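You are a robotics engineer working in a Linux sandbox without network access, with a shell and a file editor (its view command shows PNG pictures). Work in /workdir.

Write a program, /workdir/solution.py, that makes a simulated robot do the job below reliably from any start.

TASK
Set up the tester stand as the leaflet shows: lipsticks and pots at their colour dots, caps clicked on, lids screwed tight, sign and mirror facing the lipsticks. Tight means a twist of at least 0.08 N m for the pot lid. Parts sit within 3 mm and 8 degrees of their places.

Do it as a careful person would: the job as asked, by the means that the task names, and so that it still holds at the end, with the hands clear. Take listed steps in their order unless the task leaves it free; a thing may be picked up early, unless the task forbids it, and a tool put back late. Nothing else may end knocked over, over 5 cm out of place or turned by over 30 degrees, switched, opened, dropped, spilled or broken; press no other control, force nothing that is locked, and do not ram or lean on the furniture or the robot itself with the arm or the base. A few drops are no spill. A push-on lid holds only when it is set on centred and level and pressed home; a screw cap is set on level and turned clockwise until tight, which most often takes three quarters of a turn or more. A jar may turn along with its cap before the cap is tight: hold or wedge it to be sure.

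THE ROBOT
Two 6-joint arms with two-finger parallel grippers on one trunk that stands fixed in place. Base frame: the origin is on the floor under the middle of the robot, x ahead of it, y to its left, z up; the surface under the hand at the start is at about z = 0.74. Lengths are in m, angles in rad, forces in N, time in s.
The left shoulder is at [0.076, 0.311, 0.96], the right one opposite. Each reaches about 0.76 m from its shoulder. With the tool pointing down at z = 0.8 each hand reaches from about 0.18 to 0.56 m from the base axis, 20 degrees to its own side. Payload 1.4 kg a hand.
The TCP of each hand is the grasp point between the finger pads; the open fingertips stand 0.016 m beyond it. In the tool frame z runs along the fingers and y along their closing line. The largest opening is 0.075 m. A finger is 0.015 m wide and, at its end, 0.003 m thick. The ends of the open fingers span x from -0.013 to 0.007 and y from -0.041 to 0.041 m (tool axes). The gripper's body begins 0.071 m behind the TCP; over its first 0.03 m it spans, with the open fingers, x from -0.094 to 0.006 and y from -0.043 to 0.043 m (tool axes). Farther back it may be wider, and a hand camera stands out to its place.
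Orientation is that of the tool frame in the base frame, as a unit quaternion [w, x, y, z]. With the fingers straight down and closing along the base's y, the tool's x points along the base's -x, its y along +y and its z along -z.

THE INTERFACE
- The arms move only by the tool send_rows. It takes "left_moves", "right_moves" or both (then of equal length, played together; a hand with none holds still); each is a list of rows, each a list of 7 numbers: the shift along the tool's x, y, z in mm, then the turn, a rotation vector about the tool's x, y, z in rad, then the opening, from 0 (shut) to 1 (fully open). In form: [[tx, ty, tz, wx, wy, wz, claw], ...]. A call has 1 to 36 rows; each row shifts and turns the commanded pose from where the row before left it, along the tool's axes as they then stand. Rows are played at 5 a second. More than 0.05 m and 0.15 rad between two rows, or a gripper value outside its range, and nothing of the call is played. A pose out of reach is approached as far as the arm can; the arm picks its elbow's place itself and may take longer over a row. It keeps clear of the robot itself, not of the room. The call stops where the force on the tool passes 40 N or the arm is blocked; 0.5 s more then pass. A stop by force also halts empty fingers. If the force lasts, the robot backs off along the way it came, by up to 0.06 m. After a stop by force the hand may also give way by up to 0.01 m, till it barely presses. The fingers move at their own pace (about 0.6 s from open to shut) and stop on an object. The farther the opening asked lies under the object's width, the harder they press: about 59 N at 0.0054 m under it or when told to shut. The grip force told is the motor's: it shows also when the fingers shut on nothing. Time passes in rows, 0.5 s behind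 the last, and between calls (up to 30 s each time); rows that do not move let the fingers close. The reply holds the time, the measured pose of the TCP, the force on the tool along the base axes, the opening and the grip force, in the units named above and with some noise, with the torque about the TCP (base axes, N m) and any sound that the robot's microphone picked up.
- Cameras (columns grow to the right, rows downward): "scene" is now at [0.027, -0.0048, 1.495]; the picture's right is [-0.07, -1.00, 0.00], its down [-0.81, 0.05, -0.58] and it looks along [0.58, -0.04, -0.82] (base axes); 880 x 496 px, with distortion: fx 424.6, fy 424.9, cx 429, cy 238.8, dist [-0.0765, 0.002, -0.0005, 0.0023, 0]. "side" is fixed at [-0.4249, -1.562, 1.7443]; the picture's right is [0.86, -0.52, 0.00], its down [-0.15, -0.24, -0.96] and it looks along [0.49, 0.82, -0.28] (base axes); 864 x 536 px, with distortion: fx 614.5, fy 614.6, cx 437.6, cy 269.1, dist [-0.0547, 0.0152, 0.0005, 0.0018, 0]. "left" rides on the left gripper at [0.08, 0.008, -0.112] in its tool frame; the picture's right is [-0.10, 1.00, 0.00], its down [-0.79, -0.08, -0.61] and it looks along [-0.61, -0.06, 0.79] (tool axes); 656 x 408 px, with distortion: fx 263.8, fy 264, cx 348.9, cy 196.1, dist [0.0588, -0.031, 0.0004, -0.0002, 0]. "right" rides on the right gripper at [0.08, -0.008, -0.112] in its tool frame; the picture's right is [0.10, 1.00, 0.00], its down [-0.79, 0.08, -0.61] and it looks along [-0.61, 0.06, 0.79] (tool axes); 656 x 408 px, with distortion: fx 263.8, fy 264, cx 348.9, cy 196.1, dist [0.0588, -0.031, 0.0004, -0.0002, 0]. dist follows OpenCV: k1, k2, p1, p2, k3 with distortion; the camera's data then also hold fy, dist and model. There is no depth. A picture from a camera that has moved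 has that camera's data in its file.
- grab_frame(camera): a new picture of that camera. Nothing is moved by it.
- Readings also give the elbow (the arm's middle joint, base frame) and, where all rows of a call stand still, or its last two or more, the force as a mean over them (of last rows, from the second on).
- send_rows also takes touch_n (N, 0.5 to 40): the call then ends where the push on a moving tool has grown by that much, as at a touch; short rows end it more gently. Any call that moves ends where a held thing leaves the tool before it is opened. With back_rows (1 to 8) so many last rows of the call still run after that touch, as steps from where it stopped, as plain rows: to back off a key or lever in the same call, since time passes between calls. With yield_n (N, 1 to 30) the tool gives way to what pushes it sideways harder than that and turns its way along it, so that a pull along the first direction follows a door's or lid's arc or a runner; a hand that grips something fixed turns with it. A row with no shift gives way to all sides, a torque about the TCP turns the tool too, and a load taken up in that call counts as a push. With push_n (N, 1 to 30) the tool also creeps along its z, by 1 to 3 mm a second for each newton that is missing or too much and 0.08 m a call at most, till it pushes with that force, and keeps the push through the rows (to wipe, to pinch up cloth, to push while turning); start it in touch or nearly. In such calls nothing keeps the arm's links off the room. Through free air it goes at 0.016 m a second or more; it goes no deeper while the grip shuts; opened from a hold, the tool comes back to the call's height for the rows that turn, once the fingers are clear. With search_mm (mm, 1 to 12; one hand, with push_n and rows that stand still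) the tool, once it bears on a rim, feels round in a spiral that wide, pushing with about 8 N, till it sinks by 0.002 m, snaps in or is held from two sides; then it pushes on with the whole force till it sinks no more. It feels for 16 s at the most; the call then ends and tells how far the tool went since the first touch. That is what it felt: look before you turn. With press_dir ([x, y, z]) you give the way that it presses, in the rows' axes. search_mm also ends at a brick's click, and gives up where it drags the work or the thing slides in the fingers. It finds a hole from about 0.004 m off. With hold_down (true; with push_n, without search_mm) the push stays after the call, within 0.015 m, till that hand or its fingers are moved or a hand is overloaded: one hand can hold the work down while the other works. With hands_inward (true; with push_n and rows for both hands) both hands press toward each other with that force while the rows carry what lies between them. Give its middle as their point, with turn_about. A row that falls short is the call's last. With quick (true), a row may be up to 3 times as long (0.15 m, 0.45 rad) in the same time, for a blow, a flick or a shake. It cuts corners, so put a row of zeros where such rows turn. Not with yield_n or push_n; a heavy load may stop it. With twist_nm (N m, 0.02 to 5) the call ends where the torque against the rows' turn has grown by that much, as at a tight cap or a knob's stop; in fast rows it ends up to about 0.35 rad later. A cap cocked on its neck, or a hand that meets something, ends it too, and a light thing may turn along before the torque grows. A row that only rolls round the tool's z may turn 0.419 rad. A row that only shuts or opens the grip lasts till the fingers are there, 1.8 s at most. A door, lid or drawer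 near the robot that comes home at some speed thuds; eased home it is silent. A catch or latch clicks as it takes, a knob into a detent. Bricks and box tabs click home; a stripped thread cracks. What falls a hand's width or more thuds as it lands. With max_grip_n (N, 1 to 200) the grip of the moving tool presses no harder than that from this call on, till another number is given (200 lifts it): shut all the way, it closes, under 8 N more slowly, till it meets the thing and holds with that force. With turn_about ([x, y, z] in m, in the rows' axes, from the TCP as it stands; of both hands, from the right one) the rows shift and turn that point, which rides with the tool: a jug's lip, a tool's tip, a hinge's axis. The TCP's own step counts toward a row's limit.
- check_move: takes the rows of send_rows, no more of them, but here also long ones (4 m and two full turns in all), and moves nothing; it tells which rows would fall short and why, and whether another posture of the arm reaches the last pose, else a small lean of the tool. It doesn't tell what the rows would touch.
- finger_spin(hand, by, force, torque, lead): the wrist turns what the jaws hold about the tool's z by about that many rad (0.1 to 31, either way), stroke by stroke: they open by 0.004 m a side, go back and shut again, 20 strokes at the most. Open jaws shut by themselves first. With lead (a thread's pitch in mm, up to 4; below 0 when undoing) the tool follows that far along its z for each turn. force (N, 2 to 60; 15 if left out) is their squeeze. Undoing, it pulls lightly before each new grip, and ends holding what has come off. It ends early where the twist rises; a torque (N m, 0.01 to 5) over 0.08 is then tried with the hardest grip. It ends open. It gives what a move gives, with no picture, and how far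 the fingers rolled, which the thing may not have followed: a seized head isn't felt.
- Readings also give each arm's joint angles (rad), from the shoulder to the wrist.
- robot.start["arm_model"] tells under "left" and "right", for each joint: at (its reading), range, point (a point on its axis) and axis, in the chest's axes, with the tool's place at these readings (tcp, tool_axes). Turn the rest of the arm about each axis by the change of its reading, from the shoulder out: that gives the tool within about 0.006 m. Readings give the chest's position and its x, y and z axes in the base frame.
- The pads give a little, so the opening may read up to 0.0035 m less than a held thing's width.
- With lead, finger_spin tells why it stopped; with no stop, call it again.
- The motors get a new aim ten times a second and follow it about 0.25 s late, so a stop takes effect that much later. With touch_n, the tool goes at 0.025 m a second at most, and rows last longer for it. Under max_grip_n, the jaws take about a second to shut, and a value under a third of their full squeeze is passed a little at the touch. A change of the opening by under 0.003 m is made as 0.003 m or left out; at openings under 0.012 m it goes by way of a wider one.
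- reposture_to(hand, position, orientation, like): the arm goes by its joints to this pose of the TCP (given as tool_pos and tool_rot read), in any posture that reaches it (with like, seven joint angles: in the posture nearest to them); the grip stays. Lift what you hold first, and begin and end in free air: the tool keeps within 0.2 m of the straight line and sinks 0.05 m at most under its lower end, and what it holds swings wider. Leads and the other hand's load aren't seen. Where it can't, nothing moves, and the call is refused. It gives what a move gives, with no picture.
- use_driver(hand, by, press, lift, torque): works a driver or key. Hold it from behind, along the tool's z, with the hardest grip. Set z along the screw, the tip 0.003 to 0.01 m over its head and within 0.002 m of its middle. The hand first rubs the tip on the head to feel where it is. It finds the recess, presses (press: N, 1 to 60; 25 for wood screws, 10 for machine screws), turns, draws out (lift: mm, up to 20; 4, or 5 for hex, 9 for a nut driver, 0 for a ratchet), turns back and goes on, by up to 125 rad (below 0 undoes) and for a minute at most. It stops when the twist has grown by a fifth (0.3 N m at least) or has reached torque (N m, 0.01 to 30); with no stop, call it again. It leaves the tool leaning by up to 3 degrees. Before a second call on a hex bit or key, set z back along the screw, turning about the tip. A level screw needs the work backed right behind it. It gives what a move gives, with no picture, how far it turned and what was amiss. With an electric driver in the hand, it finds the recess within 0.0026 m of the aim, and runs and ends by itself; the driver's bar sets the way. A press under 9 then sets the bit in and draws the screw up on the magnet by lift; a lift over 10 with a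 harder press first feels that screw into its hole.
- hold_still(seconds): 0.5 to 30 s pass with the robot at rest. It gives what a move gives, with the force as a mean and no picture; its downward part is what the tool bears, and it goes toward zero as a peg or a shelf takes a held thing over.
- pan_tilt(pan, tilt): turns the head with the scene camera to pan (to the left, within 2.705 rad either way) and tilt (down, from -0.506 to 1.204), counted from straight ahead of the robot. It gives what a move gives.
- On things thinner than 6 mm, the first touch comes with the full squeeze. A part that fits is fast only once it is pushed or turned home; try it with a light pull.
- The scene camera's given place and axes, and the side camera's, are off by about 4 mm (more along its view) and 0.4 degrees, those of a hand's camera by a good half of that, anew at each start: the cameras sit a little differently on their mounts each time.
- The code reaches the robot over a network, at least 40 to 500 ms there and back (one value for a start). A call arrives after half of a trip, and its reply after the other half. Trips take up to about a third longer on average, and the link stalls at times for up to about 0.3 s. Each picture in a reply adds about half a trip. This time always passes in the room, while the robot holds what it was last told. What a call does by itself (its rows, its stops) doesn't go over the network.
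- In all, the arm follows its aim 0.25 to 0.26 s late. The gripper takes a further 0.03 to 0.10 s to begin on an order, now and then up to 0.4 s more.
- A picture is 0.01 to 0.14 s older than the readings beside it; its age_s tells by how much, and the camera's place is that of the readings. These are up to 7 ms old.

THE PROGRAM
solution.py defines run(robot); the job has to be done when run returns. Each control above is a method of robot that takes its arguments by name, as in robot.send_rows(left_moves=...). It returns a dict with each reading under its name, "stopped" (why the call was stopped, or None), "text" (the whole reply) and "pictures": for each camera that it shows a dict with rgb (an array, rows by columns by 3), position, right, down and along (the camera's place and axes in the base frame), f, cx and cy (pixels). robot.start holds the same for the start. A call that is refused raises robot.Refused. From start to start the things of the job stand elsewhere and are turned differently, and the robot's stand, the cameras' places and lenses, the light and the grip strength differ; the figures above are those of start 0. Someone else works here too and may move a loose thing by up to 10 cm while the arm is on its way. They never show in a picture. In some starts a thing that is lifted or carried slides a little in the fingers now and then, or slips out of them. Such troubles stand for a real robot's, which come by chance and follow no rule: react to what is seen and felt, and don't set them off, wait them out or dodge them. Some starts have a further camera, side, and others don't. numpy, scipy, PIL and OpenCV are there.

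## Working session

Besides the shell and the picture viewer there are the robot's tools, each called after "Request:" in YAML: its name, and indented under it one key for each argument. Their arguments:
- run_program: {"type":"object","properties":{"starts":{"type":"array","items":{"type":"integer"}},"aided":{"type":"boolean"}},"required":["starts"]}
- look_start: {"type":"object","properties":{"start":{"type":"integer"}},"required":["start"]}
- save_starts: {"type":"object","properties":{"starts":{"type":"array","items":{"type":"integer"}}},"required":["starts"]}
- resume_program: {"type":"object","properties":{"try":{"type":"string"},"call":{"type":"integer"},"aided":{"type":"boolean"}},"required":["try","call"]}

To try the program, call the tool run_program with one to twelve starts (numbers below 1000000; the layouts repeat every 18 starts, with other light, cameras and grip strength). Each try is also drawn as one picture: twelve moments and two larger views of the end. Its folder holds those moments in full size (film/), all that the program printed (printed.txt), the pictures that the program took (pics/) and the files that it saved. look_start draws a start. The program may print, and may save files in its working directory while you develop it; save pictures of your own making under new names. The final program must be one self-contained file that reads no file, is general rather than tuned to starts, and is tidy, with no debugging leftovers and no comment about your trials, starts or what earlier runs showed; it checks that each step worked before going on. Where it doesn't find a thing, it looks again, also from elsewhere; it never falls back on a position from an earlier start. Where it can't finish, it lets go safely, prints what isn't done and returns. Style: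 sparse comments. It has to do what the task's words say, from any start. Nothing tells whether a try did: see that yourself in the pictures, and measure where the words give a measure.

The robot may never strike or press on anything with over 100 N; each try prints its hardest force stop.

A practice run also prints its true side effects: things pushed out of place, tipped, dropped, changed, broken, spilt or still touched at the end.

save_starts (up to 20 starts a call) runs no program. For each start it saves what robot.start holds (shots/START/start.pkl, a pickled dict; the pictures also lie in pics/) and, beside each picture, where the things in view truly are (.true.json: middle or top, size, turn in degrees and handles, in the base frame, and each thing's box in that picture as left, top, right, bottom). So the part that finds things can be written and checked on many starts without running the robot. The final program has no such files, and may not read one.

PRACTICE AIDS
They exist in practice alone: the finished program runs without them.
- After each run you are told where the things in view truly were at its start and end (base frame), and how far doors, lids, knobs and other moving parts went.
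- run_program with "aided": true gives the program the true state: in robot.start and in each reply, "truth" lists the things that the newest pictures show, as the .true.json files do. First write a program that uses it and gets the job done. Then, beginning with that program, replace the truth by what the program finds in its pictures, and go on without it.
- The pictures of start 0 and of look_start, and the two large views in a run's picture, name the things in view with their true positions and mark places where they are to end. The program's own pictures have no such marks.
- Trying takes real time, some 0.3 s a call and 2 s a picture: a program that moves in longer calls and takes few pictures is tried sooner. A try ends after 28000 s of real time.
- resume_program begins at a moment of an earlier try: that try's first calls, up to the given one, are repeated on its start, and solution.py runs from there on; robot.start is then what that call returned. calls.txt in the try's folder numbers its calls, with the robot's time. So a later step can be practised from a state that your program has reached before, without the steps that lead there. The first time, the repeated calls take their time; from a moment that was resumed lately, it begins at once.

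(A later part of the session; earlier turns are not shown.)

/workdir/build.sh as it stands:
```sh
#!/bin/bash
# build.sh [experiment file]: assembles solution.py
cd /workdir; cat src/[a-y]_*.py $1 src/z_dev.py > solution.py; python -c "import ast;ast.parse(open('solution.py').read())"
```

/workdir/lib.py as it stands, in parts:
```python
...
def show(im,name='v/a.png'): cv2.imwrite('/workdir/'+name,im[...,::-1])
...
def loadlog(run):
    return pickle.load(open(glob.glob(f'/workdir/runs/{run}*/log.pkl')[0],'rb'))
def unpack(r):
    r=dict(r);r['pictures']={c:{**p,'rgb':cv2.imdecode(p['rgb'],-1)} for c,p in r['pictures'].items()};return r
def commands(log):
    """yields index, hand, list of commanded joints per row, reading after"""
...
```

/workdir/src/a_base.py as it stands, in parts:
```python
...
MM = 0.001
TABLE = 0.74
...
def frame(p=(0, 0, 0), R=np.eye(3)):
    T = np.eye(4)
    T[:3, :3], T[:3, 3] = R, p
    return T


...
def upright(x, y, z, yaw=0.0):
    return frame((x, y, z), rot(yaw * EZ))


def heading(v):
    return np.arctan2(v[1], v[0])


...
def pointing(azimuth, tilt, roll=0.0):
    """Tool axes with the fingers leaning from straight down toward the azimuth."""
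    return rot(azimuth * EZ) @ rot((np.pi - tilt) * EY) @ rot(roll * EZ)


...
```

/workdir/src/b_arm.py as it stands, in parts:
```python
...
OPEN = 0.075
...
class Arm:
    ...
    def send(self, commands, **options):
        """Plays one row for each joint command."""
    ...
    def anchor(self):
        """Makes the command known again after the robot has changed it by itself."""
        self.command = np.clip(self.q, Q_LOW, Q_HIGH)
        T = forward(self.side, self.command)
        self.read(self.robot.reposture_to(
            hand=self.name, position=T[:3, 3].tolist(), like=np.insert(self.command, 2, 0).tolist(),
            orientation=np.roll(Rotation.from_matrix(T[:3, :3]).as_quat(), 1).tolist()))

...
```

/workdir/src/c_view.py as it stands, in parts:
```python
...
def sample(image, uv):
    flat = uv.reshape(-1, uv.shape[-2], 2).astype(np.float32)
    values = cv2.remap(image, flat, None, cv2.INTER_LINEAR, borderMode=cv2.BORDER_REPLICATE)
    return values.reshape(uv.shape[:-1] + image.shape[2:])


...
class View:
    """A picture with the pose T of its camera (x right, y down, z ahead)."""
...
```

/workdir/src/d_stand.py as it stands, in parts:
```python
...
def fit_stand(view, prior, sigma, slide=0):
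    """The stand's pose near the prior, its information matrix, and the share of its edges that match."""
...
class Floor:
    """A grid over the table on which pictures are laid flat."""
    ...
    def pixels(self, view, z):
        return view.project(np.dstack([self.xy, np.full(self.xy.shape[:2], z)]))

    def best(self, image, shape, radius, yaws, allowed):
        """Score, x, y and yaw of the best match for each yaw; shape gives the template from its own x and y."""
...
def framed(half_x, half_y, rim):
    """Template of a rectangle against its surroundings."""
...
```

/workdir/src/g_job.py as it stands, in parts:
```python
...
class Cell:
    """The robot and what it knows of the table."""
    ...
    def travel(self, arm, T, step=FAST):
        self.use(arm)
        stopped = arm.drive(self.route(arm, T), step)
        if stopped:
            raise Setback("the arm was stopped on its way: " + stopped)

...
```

View /workdir/runs/007_start0/film.png

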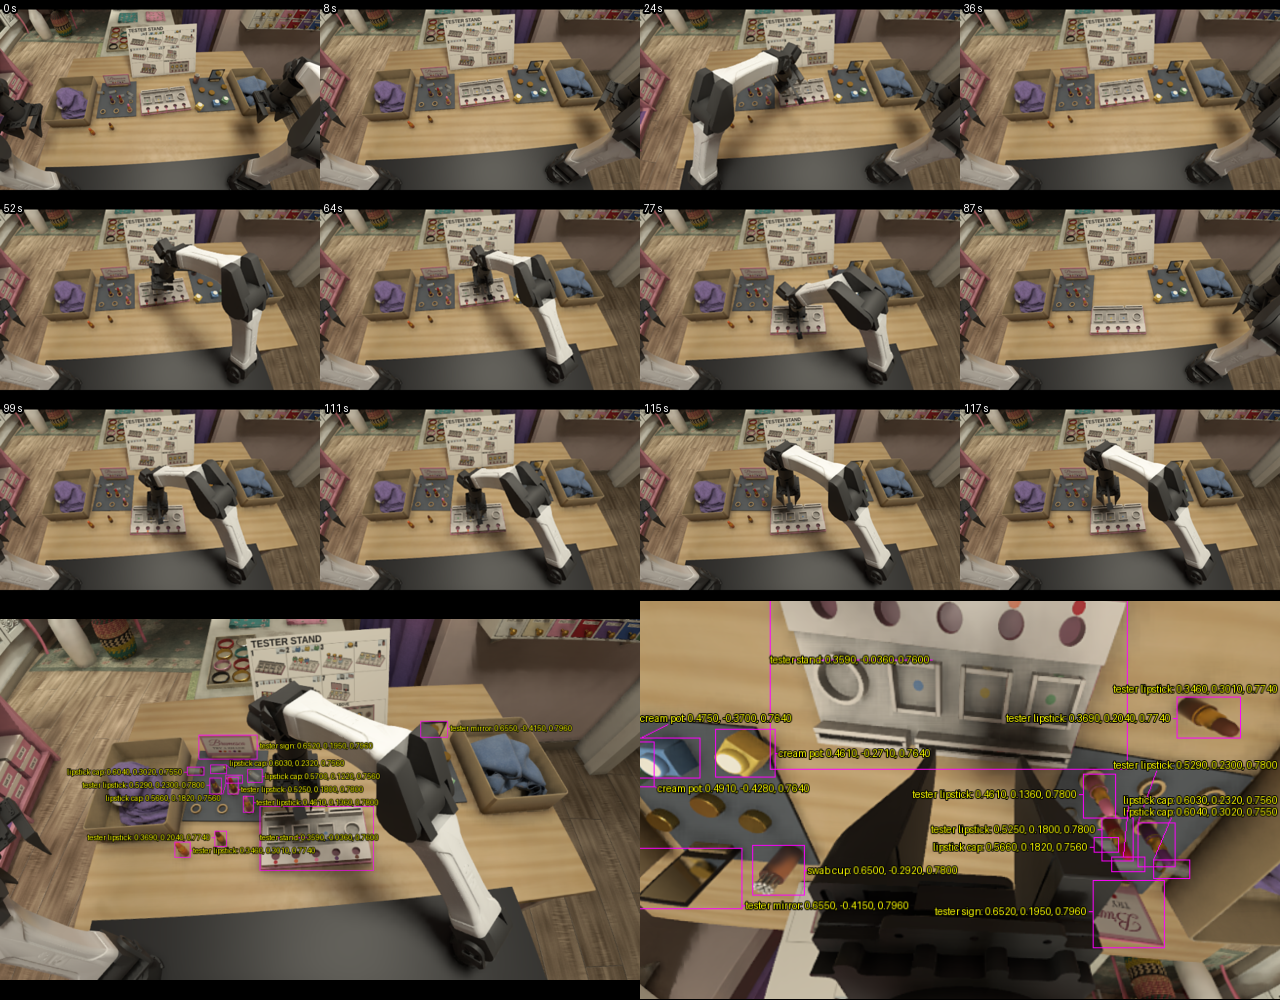

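```bash
cd /workdir; cat > t.py <<'E'
from lib import *
log=loadlog('007_start6')
C=list(commands(log))
f=lambda x:' '.join('%4d'%round(v*1e3) for v in x)
for i,h,qs,q0,q,r in C[-9:]:
    print(i,h[0],len(qs)-1,'dcmd',f(qs[-1]-qs[0]),'| dq',f(q-q0),'| lead',f(qs[-1]-q),r['clock'])
print(r['text'][:600]);print([l[0] for l in log[-6:]])
E
python t.py; cat > exp/e2.py <<'E'
def run(robot):
    c=Cell(robot)
    for arm in (c.left,c.right):
        arm.anchor();arm.opening=OPEN
    arm=c.right
    c.travel(arm,frame((.35,-.05,.88),pointing(.7,.05)))
    for js,step in (((0,3,5),.002),((1,4),.002),((2,),.002)):
        e=np.zeros(6);e[list(js)]=1
        c.travel(arm,frame((.35,-.05,.88),pointing(.7,.05)))
        arm.send([arm.q.copy()]*2)
        for sgn,n in ((1,28),(-1,46)):
            for i in range(n): arm.send([arm.command+sgn*step*e])
E
./build.sh exp/e2.py
```

```text
41 r 2 dcmd    0    5    0   22    5    0 | dq    0    0    9   -1    2    0 | lead    4   33    1   11   15    8 68.2
42 r 2 dcmd    0    4  -40    5  -33    0 | dq    0    1   -7    2   -5    2 | lead    4   36  -32   15  -13    6 69.2
43 r 1 dcmd    0    0    0    0    0    0 | dq    1    9  -17    8   -6    0 | lead    3   27  -15    6   -7    6 70.7
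44 r 5 dcmd    0  -84  -40   52    0    0 | dq   -1   -4   -3    8    0    0 | lead    5  -54  -52   51   -8    6 72.3
46 r 27 dcmd  233 -460  885 -367 -248 -1608 | dq  221 -449  831 -370 -244 -1561 | lead   16  -66    3   54  -12  -41 78.5
48 r 2 dcmd   10  107   12  -81    0   -1 | dq    2    9    1   -9    2   -6 | lead   24   32   15  -18  -14  -36 79.7
49 r 1 dcmd    0    0    0    0    0    0 | dq    9    8   -1   -1    3  -28 | lead   15   24   15  -17  -17   -8 80.7
50 r 7 dcmd    0 -144  -93  160    0    0 | dq    8  -90  -58  129   -7   -4 | lead    8  -30  -19   14  -10   -4 82.7
51 r 26 dcmd -1624 -441   15  481  166  802 | dq -1609 -451  -15  485  143  782 | lead   -6  -20   10   10   14   16 88.5
clock: 88.5
left_tool_pos: [0.2307, 0.5062, 0.9677]
left_tool_rot: [0.029, -0.396, 0.917, 0.028]
left_force: [1.4, 1.4, -0.7]
left_wrist_torque: [0.03, 0.0, -0.01]
left_gripper_width: 0.075
left_gripper_force: 0.1
left_joint angles: [-0.857, 0.079, 0.0, 1.782, 1.204, 1.595, -0.044]
left_elbow: [0.0869, 0.3309, 1.2232]
right_tool_pos: [0.2315, -0.5174, 0.974]
right_tool_rot: [0.046, 0.394, 0.918, -0.007]
right_force: [3.2, -2.8, 0.2]
right_wrist_torque: [-0.04, -0.06, 0.04]
right_gripper_width: 0.0583
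right_gripper_force: 0.0
right_joint angles: [-0.908, 0.103, 0.0, 1.73, 1.22, 1.539, -0.096]
r
['send_rows', 'send_rows', 'send_rows', 'grab_frame', 'grab_frame', 'grab_frame']
```

Request:
run_program:
  starts: [0]

```text
start 0: the program ran to its end; ended at 194 s after 231 calls; force stops 0; side effects: none; picture: runs/008_start0/film.png
truly, at the start (base frame, m): tester stand middle [0.519, -0.083, 0.76], turned -86.0 degrees; tester lipstick middle [0.53, 0.165, 0.78], turned -90.0 degrees; tester lipstick middle [0.346, 0.301, 0.774], turned 80.0 degrees; tester lipstick middle [0.47, 0.115, 0.78], turned -90.0 degrees; tester lipstick middle [0.53, 0.215, 0.78], turned -90.0 degrees; tester lipstick middle [0.369, 0.204, 0.774], turned 170.0 degrees; cream pot middle [0.491, -0.428, 0.764], turned 50.0 degrees; cream pot middle [0.461, -0.271, 0.764], turned 135.0 degrees; cream pot middle [0.475, -0.37, 0.764], turned -90.0 degrees; swab cup middle [0.65, -0.292, 0.78], turned -179.0 degrees; tester sign middle [0.655, 0.19, 0.796], turned -90.0 degrees; tester mirror middle [0.655, -0.415, 0.796], turned -90.0 degrees; lipstick cap middle [0.602, 0.295, 0.756], turned 79.0 degrees; lipstick cap middle [0.6, 0.223, 0.756], turned 100.0 degrees; lipstick cap middle [0.568, 0.17, 0.756], turned -78.0 degrees; lipstick cap middle [0.576, 0.113, 0.756], turned -125.0 degrees
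truly, at the end (base frame, m): tester stand middle [0.519, -0.083, 0.76], turned -86.0 degrees; tester lipstick middle [0.53, 0.165, 0.78], turned -90.0 degrees; tester lipstick middle [0.346, 0.301, 0.774], turned 80.0 degrees; tester lipstick middle [0.47, 0.115, 0.78], turned -90.0 degrees; tester lipstick middle [0.53, 0.215, 0.78], turned -90.0 degrees; tester lipstick middle [0.369, 0.204, 0.774], turned 170.0 degrees; cream pot middle [0.491, -0.428, 0.764], turned 50.0 degrees; cream pot middle [0.461, -0.271, 0.764], turned 135.0 degrees; cream pot middle [0.475, -0.37, 0.764], turned -90.0 degrees; swab cup middle [0.65, -0.292, 0.78], turned -179.0 degrees; tester sign middle [0.655, 0.19, 0.796], turned -90.0 degrees; tester mirror middle [0.655, -0.415, 0.796], turned -90.0 degrees; lipstick cap middle [0.602, 0.295, 0.756], turned 79.0 degrees; lipstick cap middle [0.6, 0.223, 0.756], turned 100.0 degrees; lipstick cap middle [0.568, 0.17, 0.756], turned -78.0 degrees; lipstick cap middle [0.576, 0.113, 0.756], turned -125.0 degrees
cpu 2 calls 232
```

```bash
cd /workdir; cat > t.py <<'E'
from lib import *
log=loadlog('008_start0')
C=[c for c in commands(log) if len(c[2])==2]
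for k,js in enumerate(((0,3,5),(1,4),(2,))):
    for j in js:
        S=C[k*74:(k+1)*74]
        print('J',j+1,'dq  ',' '.join('%d'%round((c[4]-c[3])[j]*1e3) for c in S))
        print('     lead',' '.join('%d'%round((c[2][-1]-c[4])[j]*1e3) for c in S))
log=loadlog('007_start0');print([l[0][:4] for l in log[-9:]],[l[2].get('clock') for l in log[-9:]]);print(log[-4][2]['right_tool_pos'],len(log[-4][1]['right_moves']),log[-4][2]['text'][-300:])
v=View(unpack(loadlog('007_start6')[-1][2])['pictures']['scene']);show(v.rgb)
E
python t.py
```

```text
J 1 dq   2 1 0 1 0 0 0 3 1 5 1 2 4 1 0 6 1 2 2 0 0 2 2 1 2 3 4 2 0 -1 1 -3 -1 -1 0 0 -1 0 -1 -3 -3 0 -2 -3 0 -5 0 -1 -4 0 -3 0 0 -5 -1 -3 -3 -2 0 0 -3 -3 -2 0 -2 -3 -1 -3 -3 -2 -1 -3 0 -7
     lead -1 0 2 3 5 7 9 8 9 6 7 7 5 6 8 4 5 5 5 7 9 9 9 10 10 9 7 7 5 4 1 3 1 1 -1 -3 -4 -6 -8 -6 -5 -7 -7 -7 -8 -5 -7 -7 -6 -7 -6 -8 -10 -7 -8 -7 -7 -6 -8 -10 -9 -8 -8 -9 -9 -8 -9 -8 -8 -8 -9 -8 -9 -5
J 4 dq   0 0 0 0 9 5 0 0 2 0 0 -1 5 0 0 3 2 0 0 15 0 0 0 0 0 -1 6 3 0 0 0 0 0 0 0 1 1 0 -1 0 0 0 0 0 0 -12 -2 0 0 0 -1 -1 -4 0 0 -8 -3 0 -1 1 0 -13 1 -2 0 0 0 -1 -1 -7 -2 0 0 0
     lead 13 15 16 19 12 9 11 12 13 14 16 19 16 18 19 18 18 19 22 9 11 13 15 16 18 21 17 16 14 12 10 7 6 4 2 0 -4 -6 -6 -8 -10 -12 -14 -16 -18 -8 -8 -10 -13 -15 -16 -17 -15 -17 -19 -13 -12 -14 -15 -18 -20 -10 -12 -12 -15 -17 -19 -20 -21 -16 -16 -18 -20 -22
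J 6 dq   0 0 0 2 2 2 0 1 0 6 0 3 2 5 2 2 1 2 2 0 0 0 0 7 2 1 2 2 0 0 0 0 0 0 0 0 0 0 0 -2 -2 -1 -2 -4 0 -1 -2 -2 -2 -1 -2 -2 -2 -1 -2 -5 -2 -2 -2 0 -3 0 -9 0 0 -2 -1 0 -2 -5 -4 -1 -2 -5
     lead 4 6 8 8 8 8 10 11 13 9 11 10 10 7 7 7 8 8 8 10 12 14 16 11 11 12 12 12 10 8 6 4 2 0 -2 -4 -6 -8 -10 -10 -10 -11 -11 -9 -11 -12 -12 -12 -12 -13 -13 -13 -13 -14 -14 -11 -11 -11 -11 -13 -12 -14 -7 -9 -11 -11 -12 -14 -14 -11 -9 -10 -10 -7
J 2 dq   1 0 0 0 1 1 -1 1 0 0 0 7 0 0 0 7 -1 0 0 5 1 0 4 1 0 0 2 0 0 1 1 1 0 0 0 0 0 -2 1 -1 0 0 0 0 0 0 0 -1 1 -1 1 0 0 -1 -1 1 -1 1 -1 0 0 -7 -1 0 -10 0 -3 0 1 0 0 -3 0 0
     lead 2 4 6 8 10 11 14 15 17 18 20 15 17 19 21 16 19 21 23 20 21 23 21 22 24 26 26 28 26 23 20 16 14 13 11 9 6 6 2 2 0 -2 -4 -6 -8 -11 -13 -13 -16 -17 -20 -22 -24 -25 -26 -28 -29 -32 -33 -35 -38 -33 -34 -36 -28 -30 -29 -31 -33 -35 -37 -36 -37 -39
J 5 dq   0 0 0 0 0 0 7 0 1 0 1 7 2 0 0 5 2 0 0 7 0 0 7 2 0 0 7 0 0 0 0 -2 0 0 -1 0 -2 0 0 0 -2 0 -1 -2 -7 0 0 -2 0 -7 -2 0 0 -1 -2 -3 -6 -1 0 0 -7 -2 -2 0 0 0 -7 -2 0 -7 -1 -2 0 0
     lead 2 4 6 8 10 12 7 9 10 12 14 9 9 11 13 10 10 12 14 9 11 13 8 8 10 12 7 9 7 5 3 3 1 -1 -3 -5 -5 -7 -9 -11 -11 -13 -14 -14 -9 -11 -13 -13 -15 -10 -10 -12 -14 -15 -15 -14 -10 -11 -13 -15 -10 -10 -10 -12 -14 -16 -11 -11 -13 -8 -9 -9 -11 -13
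J 3 dq   0 0 2 0 0 0 -1 -1 1 1 1 5 1 0 0 6 1 -2 2 3 11 1 1 0 4 7 0 0 0 0 0 -2 0 0 0 0 0 -3 -7 -1 0 -3 -2 -1 0 -4 -1 -2 0 0 0 -1 -7 -3 0 -1 -1 0 -5 0 0 -7 -2 -9 -1 0 -6 0 -6 0 0 -1 0 0
     lead 1 3 3 4 6 8 11 14 15 17 18 15 16 18 19 15 15 19 19 17 8 9 10 12 10 5 7 9 7 5 3 3 0 -2 -4 -5 -7 -6 -2 -3 -5 -4 -3 -4 -6 -5 -6 -6 -8 -10 -12 -13 -8 -7 -9 -10 -11 -12 -10 -11 -13 -9 -9 -2 -3 -5 -1 -3 1 -1 -3 -5 -7 -9
['send', 'grab', 'send', 'send', 'send', 'send', 'grab', 'grab', 'grab'] [107.8, None, 109.7, 111.1, 113.1, 114.3, None, None, None]
[0.3723, -0.0062, 0.908] 23 s the arm can: row 3 (row 3: joint 4 at its end (1 is at the shoulder); short by 0.013 m and 0.017 rad)
right joints allow a turn about the tool's z of: [1.222, 0.0]
chest position: [-0.0002, 0.0001, 0.9599]
chest axes: [[1.0, 0.0, 0.0], [0.0, 1.0, 0.0], [0.0, 0.0, 1.0]]
head pan, tilt: [-0.08, 1.0]
```

View /workdir/v/a.png

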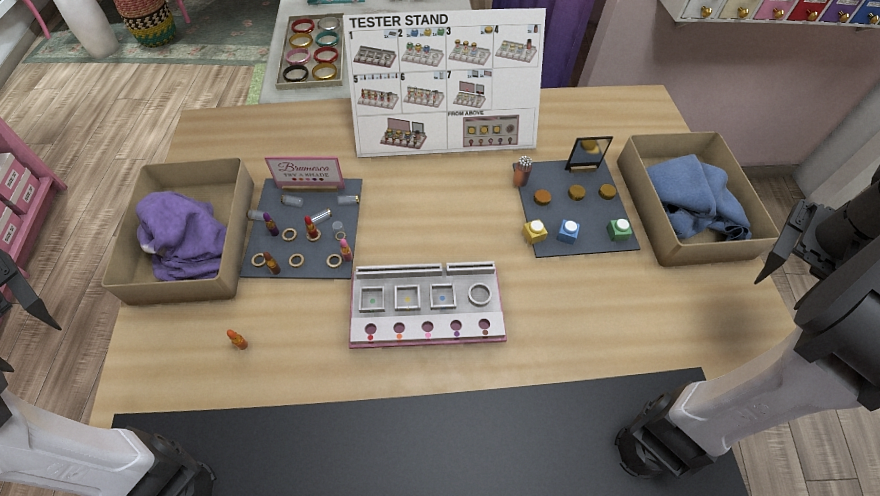

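```bash
cd /workdir; cat > t.py <<'E'
from lib import *
log=loadlog('007_start0');C=list(commands(log))
i,h,qs,q0,q,r=C[-1];print(qs[:6],q0,q,r['text'][-700:-200],[k for k in r],sep='\n')
for run in ('007_start0','007_start6','007_start8'):
    for n,k,r in loadlog(run):
        if 'short' in r['text'] : print(run,[l for l in r['text'].split('\n') if 'short' in l])
view=View(unpack(loadlog('007_start6')[-1][2])['pictures']['scene'])
floor = Floor(4 * MM)
red, _, blue = cv2.split(sample(view.rgb.astype(np.float32), floor.pixels(view, TABLE + 0.025)))
white = np.clip((blue / (red + 1) - 0.78) / 0.12, 0, 1) * np.clip((blue - 108) / 20, 0, 1)
guesses = sorted(floor.best(white, framed(0.136, 0.072, 0.014), 0.18, np.radians(np.arange(0, 180, 3)), floor.xy[..., 0] < 0.68))
print(np.array(guesses[-3:]));_,x,y,yaw=guesses[-1]
for turn in (0,np.pi):
    T,H,s=fit_stand(view, upright(x, y, TABLE, yaw + turn), (0.03, 0.03, 0.005, 0.007, 0.007, 0.2), 8);print(T[:3,3],heading(T[:3,0]),s)
E
python t.py
```

```text
[[0.6787 0.7967 1.2716 1.094  1.5546 0.6668]
 [0.6826 0.8065 1.1582 1.2119 1.5669 0.6754]
 [0.6865 0.8162 1.0447 1.3298 1.5793 0.6839]
 [0.6904 0.8259 0.9313 1.4477 1.5916 0.6925]
 [0.6125 0.7914 0.9769 1.4312 1.5853 0.6561]
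 [0.5346 0.7569 1.0225 1.4147 1.579  0.6196]]
[0.6862 0.8919 1.1588 1.1959 1.5799 0.7   ]
[0.6951 0.9141 0.8009 1.5065 1.5919 0.724 ]
08]
left_elbow: [0.092, 0.3381, 1.222]
right_tool_pos: [0.3723, -0.0062, 0.908]
right_tool_rot: [-0.023, 0.015, 0.999, -0.034]
right_force: [-4.1, -5.0, -1.3]
right_wrist_torque: [0.1, -0.01, 0.03]
right_gripper_width: 0.0462
right_gripper_force: 0.0
right_joint angles: [0.695, 0.915, 0.0, 0.801, 1.506, 1.592, 0.724]
right_elbow: [0.236, -0.1531, 1.121]
right hand out of reach, approached as far as the arm can: row 3 (row 3: joint 4 at its end (1 is at the shoulder); short by 0.013 m and 0.017 r
['stopped', 'text', 'clock', 'left_tool_pos', 'left_tool_rot', 'left_force', 'left_wrist_torque', 'left_gripper_width', 'left_gripper_force', 'left_joint angles', 'left_elbow', 'right_tool_pos', 'right_tool_rot', 'right_force', 'right_wrist_torque', 'right_gripper_width', 'right_gripper_force', 'right_joint angles', 'right_elbow', 'right hand out of reach, approached as far as the arm can', "right joints allow a turn about the tool's z of", 'chest position', 'chest axes', 'head pan, tilt', 'truth', 'pictures']
007_start0 ["right hand out of reach, approached as far as the arm can: row 1 (row 1: the arm can't take that pose from this posture; short by 0.0 m and 0.07 rad)"]
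007_start0 ['right hand out of reach, approached as far as the arm can: row 3 (row 3: joint 4 at its end (1 is at the shoulder); short by 0.013 m and 0.017 rad)']
[[ 0.6556  0.6    -0.66    1.6232]
 [ 0.6583  0.6    -0.652   1.5184]
 [ 0.6802  0.6    -0.66    1.5708]]
[ 0.5961 -0.6483  0.7385] 1.5680096646352 0.15806451612903225
[ 0.5767 -0.654   0.7392] -1.6309707761443601 0.18064516129032257
```

```bash
cd /workdir; ls; wc -l src/*; cat src/a_base.py src/b_arm.py
```

```text
build.sh
exp
explib.py
kin.py
lib.py
mont.py
old
pics
runs
shots
solution.py
src
standfit.pkl
standfit.py
standfit2.pkl
start0
t.py
v
vis0.py
   87 src/a_base.py
  200 src/b_arm.py
  153 src/c_view.py
  148 src/d_stand.py
   49 src/f_space.py
  184 src/g_job.py
   38 src/z_dev.py
  859 total
"""Sets up the tester stand: pots and lids, swab cup, lipsticks and caps, mirror and sign."""
import itertools

import cv2
import numpy as np
from scipy.spatial.transform import Rotation

cv2.setNumThreads(1)

MM = 0.001
TABLE = 0.74
EX, EY, EZ = np.eye(3)


class Setback(Exception):
    """A step did not work and can be tried again."""


# ---------------------------------------------------------------- geometry

def rot(vector):
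    return cv2.Rodrigues(np.asarray(vector, float))[0]


def rotvec(R):
    return Rotation.from_matrix(R).as_rotvec()


def frame(p=(0, 0, 0), R=np.eye(3)):
    T = np.eye(4)
    T[:3, :3], T[:3, 3] = R, p
    return T


def twist(x):
    return frame(x[:3], rot(x[3:]))


def untwist(T):
    return np.r_[T[:3, 3], rotvec(T[:3, :3])]


def inv(T):
    return frame(-T[:3, 3] @ T[:3, :3], T[:3, :3].T)


def apply(T, points):
    return points @ T[:3, :3].T + T[:3, 3]


def shifted(T, by):
    return frame(T[:3, 3] + by, T[:3, :3])


def upright(x, y, z, yaw=0.0):
    return frame((x, y, z), rot(yaw * EZ))


def heading(v):
    return np.arctan2(v[1], v[0])


def wrap(angle, period=2 * np.pi):
    return (angle + period / 2) % period - period / 2


def norm(v):
    return np.linalg.norm(v, axis=-1)


def unit(v):
    return v / np.maximum(norm(v), 1e-12)[..., None]


def pointing(azimuth, tilt, roll=0.0):
    """Tool axes with the fingers leaning from straight down toward the azimuth."""
    return rot(azimuth * EZ) @ rot((np.pi - tilt) * EY) @ rot(roll * EZ)


def gauss_newton(residual, x, steps):
    for _ in range(steps):
        r = residual(x)
        J = np.stack([(residual(x + 1e-6 * e) - r) / 1e-6 for e in np.eye(len(x))], 1)
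        x = x - np.linalg.lstsq(J, r, rcond=None)[0]
    return x, J


# ---------------------------------------------------------------- arms

UPPER, FORE, ELBOW = 0.264, np.hypot(0.245, 0.06), np.arctan2(0.06, 0.245)
WRIST_TO_TCP = frame((0.1663, 0, -0.044), rot(np.pi / 2 * EY))
Q_LOW = np.array([-2.2, -1.48, 0.32, -1.49, 0.09, -2.0])
Q_HIGH = np.array([2.2, 2.0, 2.98, 1.49, 3.05, 2.0])
Q_MIDDLE = np.array([0.3, 0.6, 1.4, 0.8, 1.57, 0])
BACKLASH = np.array([3.5, 1.1, 0.3, 0.6, 1.9, 1.3]) * 1e-3
# joint offsets, joint gains, shift and lean of the shoulder, shift and turn of the camera
CALIBRATION_SIGMA = np.array([0.04] * 6 + [0.006] * 6 + [0.007] * 3 + [0.01] * 2 + [0.003] * 3 + [0.005] * 3)
OPEN = 0.075
FAST, SLOW, CREEP = 0.036, 0.012, 0.003


def forward(side, q):
    T = frame((0.06, -0.3 * side, 0.96), rot(side * q[0] * EZ)) @ frame(0.02 * EX, rot(q[1] * EY))
    T = T @ frame(UPPER * EZ, rot((q[2] - np.pi / 2) * EY)) @ frame((0.245, 0, 0.06), rot(q[3] * EY))
    return T @ frame(0.074 * EX, rot(side * (np.pi / 2 - q[4]) * EZ) @ rot(side * q[5] * EX)) @ WRIST_TO_TCP


def backward(side, T):
    wrist = T @ inv(WRIST_TO_TCP)
    w = wrist[:3, 3] - (0.06, -0.3 * side, 0.96)
    azimuth = heading(w)
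    R = rot(-azimuth * EZ) @ wrist[:3, :3]
    pitch, yaw = np.arctan2(-R[2, 0], R[0, 0]), np.arcsin(np.clip(R[1, 0], -1, 1))
    roll = np.arctan2(-R[1, 2], R[1, 1])
    x, z = np.hypot(w[0], w[1]) - 0.02 - 0.074 * np.cos(pitch), w[2] + 0.074 * np.sin(pitch)
    d = np.hypot(x, z)
    if not 0.08 < d < UPPER + FORE:
        return None
    shoulder = np.arctan2(x, z) - np.arccos((UPPER ** 2 + d * d - FORE ** 2) / (2 * UPPER * d))
    elbow = np.pi + ELBOW - np.arccos((UPPER ** 2 + FORE ** 2 - d * d) / (2 * UPPER * FORE))
    return np.array([side * azimuth, shoulder, elbow, pitch - shoulder - elbow + np.pi / 2,
                     np.pi / 2 - side * yaw, side * roll])


class Arm:
    """Joint-wise control that takes out the joints' friction, on a model calibrated by the hand camera."""

    def __init__(self, robot, name):
        self.robot, self.name = robot, name
        self.side = s = -1 if name == "left" else 1
        axes = np.array([[0.0973 * s, 0.9953, 0], [-0.7869, 0.0769 * s, -0.6123], [-0.6094, 0.0596 * s, 0.7907]])
        self.nominal_mount = frame((0.08, -0.008 * s, -0.112), rot(rotvec(axes.T)))
        self.x = np.zeros(len(CALIBRATION_SIGMA))
        self.lag = np.array([[-0.007, -0.026, -0.024, -0.013, -0.009, -0.014],
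                             [0.007, 0.026, 0.012, 0.013, 0.009, 0.014]])
        self.read(robot.start)
        self.command, self.opening = self.q.copy(), self.width
        self.held = None

    def read(self, reply):
        self.reply = reply
        self.width = reply[self.name + "_gripper_width"]
        self.force = np.array(reply[self.name + "_force"])
        q, p = np.delete(reply[self.name + "_joint angles"], 2), reply[self.name + "_tool_pos"]
        self.q = gauss_newton(lambda y: np.r_[(forward(self.side, y)[:3, 3] - p) * 4, y - q], q, 1)[0]

    def drag(self):
        return np.tanh((self.command - self.q) / 0.005)

    def shoulder(self, x):
        at = np.array([0.06, -0.3 * self.side, 0.96])
        return frame(at + x[12:15], rot(np.r_[x[15:17], 0])) @ frame(-at)

    def mount(self, x=None):
        return self.nominal_mount @ twist((self.x if x is None else x)[17:])

    def model(self, q, drag, x=None):
        x = self.x if x is None else x
        return self.shoulder(x) @ forward(self.side, q + x[:6] + x[6:12] * (q - Q_MIDDLE) - BACKLASH * drag)

    def pose(self):
        return self.model(self.q, self.drag())

    def joints(self, T):
        """The readings at which the tool truly has this pose, or None if it is out of reach."""
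        q = backward(self.side, inv(self.shoulder(self.x)) @ T)
        if q is None:
            return None
        q = (q - self.x[:6] + self.x[6:12] * Q_MIDDLE) / (1 + self.x[6:12])
        return q if (q > Q_LOW).all() and (q < Q_HIGH).all() else None

    def send(self, commands, **options):
        """Plays one row for each joint command."""
        for first in range(0, len(commands), 36):
            chunk = commands[first:first + 36]
            poses = [forward(self.side, q) for q in [self.command, *chunk]]
            claw = float(np.clip(self.opening / OPEN, 0, 1))
            rows = [(untwist(inv(a) @ b) * [1e3, 1e3, 1e3, 1, 1, 1]).tolist() + [claw]
                    for a, b in zip(poses, poses[1:])]
            reply = self.robot.send_rows(**{self.name + "_moves": rows}, **options)
            self.command = chunk[-1]
            self.read(reply)
            if reply["stopped"]:
                self.anchor()
                return reply["stopped"]
        return None

    def anchor(self):
        """Makes the command known again after the robot has changed it by itself."""
        self.command = np.clip(self.q, Q_LOW, Q_HIGH)
        T = forward(self.side, self.command)
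        self.read(self.robot.reposture_to(
            hand=self.name, position=T[:3, 3].tolist(), like=np.insert(self.command, 2, 0).tolist(),
            orientation=np.roll(Rotation.from_matrix(T[:3, :3]).as_quat(), 1).tolist()))

    def between(self, a, b, step, ease):
        A, B = forward(self.side, a), forward(self.side, b)
        rows = max(norm(B[:3, 3] - A[:3, 3]) / step, norm(rotvec(A[:3, :3].T @ B[:3, :3])) / min(0.12, step * 8),
                   np.abs(b - a).max() / 0.16, 1e-3)
        at = np.linspace(0, 1, int(np.ceil(rows)) + 1)[1:]
        if ease and rows > 1:
            at = np.r_[at[:-1], 1 - 0.4 * at[0], 1 - 0.1 * at[0], 1]
        return [a + (b - a) * t for t in at]

    def drive(self, path, step, **options):
        """Goes through joint targets; each joint is commanded ahead by what its friction takes."""
        commands, start = [self.command], self.q
        last, lead = self.q, self.command - self.q
        for i, q in enumerate(path):
            moving = np.abs(q - last) > 1e-4
            ahead = np.where(moving, np.where(q > last, self.lag[1], self.lag[0]), lead)
            if step < FAST and np.abs(ahead - lead).max() > 0.01:
                commands.append(last + ahead)
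            commands += self.between(commands[-1], q + ahead, step, i == len(path) - 1 and step > CREEP)
            start, last, lead = last, q, ahead
        stopped = self.send(commands[1:], **options)
        if not stopped and step > CREEP:
            self.learn(last - start)
        return stopped

    def learn(self, asked):
        lead = self.command - self.q
        for j in np.flatnonzero(np.abs(asked) > 1e-4):
            way = int(asked[j] > 0)
            if abs(lead[j] - self.lag[way, j]) < 0.015:
                self.lag[way, j] += 0.6 * (lead[j] - self.lag[way, j])

    def move(self, poses, step=FAST, **options):
        path = [self.joints(T) for T in poses]
        if any(q is None for q in path):
            raise Setback("a pose is out of reach")
        stopped = self.drive(path, step, **options)
        if stopped:
            raise Setback("the arm was stopped: " + stopped)

    def aim(self, T, point):
        """Joints that bring a point of the tool to its place in T; the wrist takes what is too fine for the arm."""
        goal = self.joints(T)
        if goal is None:
            raise Setback("a pose is out of reach")
        change = goal + BACKLASH * self.drag() - self.q
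        change[np.abs(change) < (0.009, 0.003, 0.005, 0, 0, 0.012)] = 0

        def miss(wrist):
            dq = np.r_[change[:3], wrist, change[5]]
            drag = np.where(np.abs(dq) > 0.001, np.sign(dq), self.drag())
            return (apply(self.model(self.q + dq, drag), point) - apply(T, point))[:2]

        change[3:5] = gauss_newton(miss, change[3:5], 2)[0]
        change[np.abs(change) < 0.0008] = 0
        return self.q + change

    def settle(self, T, point=np.zeros(3), tolerance=0.5 * MM, tries=5):
        for _ in range(tries):
            miss = apply(self.pose(), point) - apply(T, point)
            if norm(miss[:2]) < tolerance and abs(miss[2]) < 1 * MM + tolerance:
                break
            if self.drive([self.aim(T, point)], SLOW):
                raise Setback("the arm was stopped")
        return apply(self.pose(), point) - apply(T, point)

    def line(self, T, step=SLOW, **options):
        """Goes straight to T; joints that would hardly move are left alone."""
        start = self.pose()
        d = untwist(inv(start) @ T)
        count = int(norm(d[:3]) / 0.03 + norm(d[3:]) / 0.3) + 1
        path = [self.joints(start @ twist(d * i / count)) for i in range(count + 1)]
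        if any(q is None for q in path):
            raise Setback("a pose is out of reach")
        change = np.array(path[1:]) - path[0]
        change[:, np.abs(change).max(0) < (0.004, 0.002, 0.002, 0.001, 0.001, 0.008)] = 0
        return self.drive(self.q + change, step, **options)

    def grip(self, opening, force=200, rows=1):
        self.opening = opening
        self.send([self.command] * rows, max_grip_n=force)
        return self.width

    def look(self):
        view = View(self.robot.grab_frame(camera=self.name)["pictures"][self.name])
        view.q, view.drag, view.width = self.q, self.drag(), self.width
        view.tool = self.pose()
        view.T = view.tool @ self.mount()
        view.hide_fingers()
        return view
```

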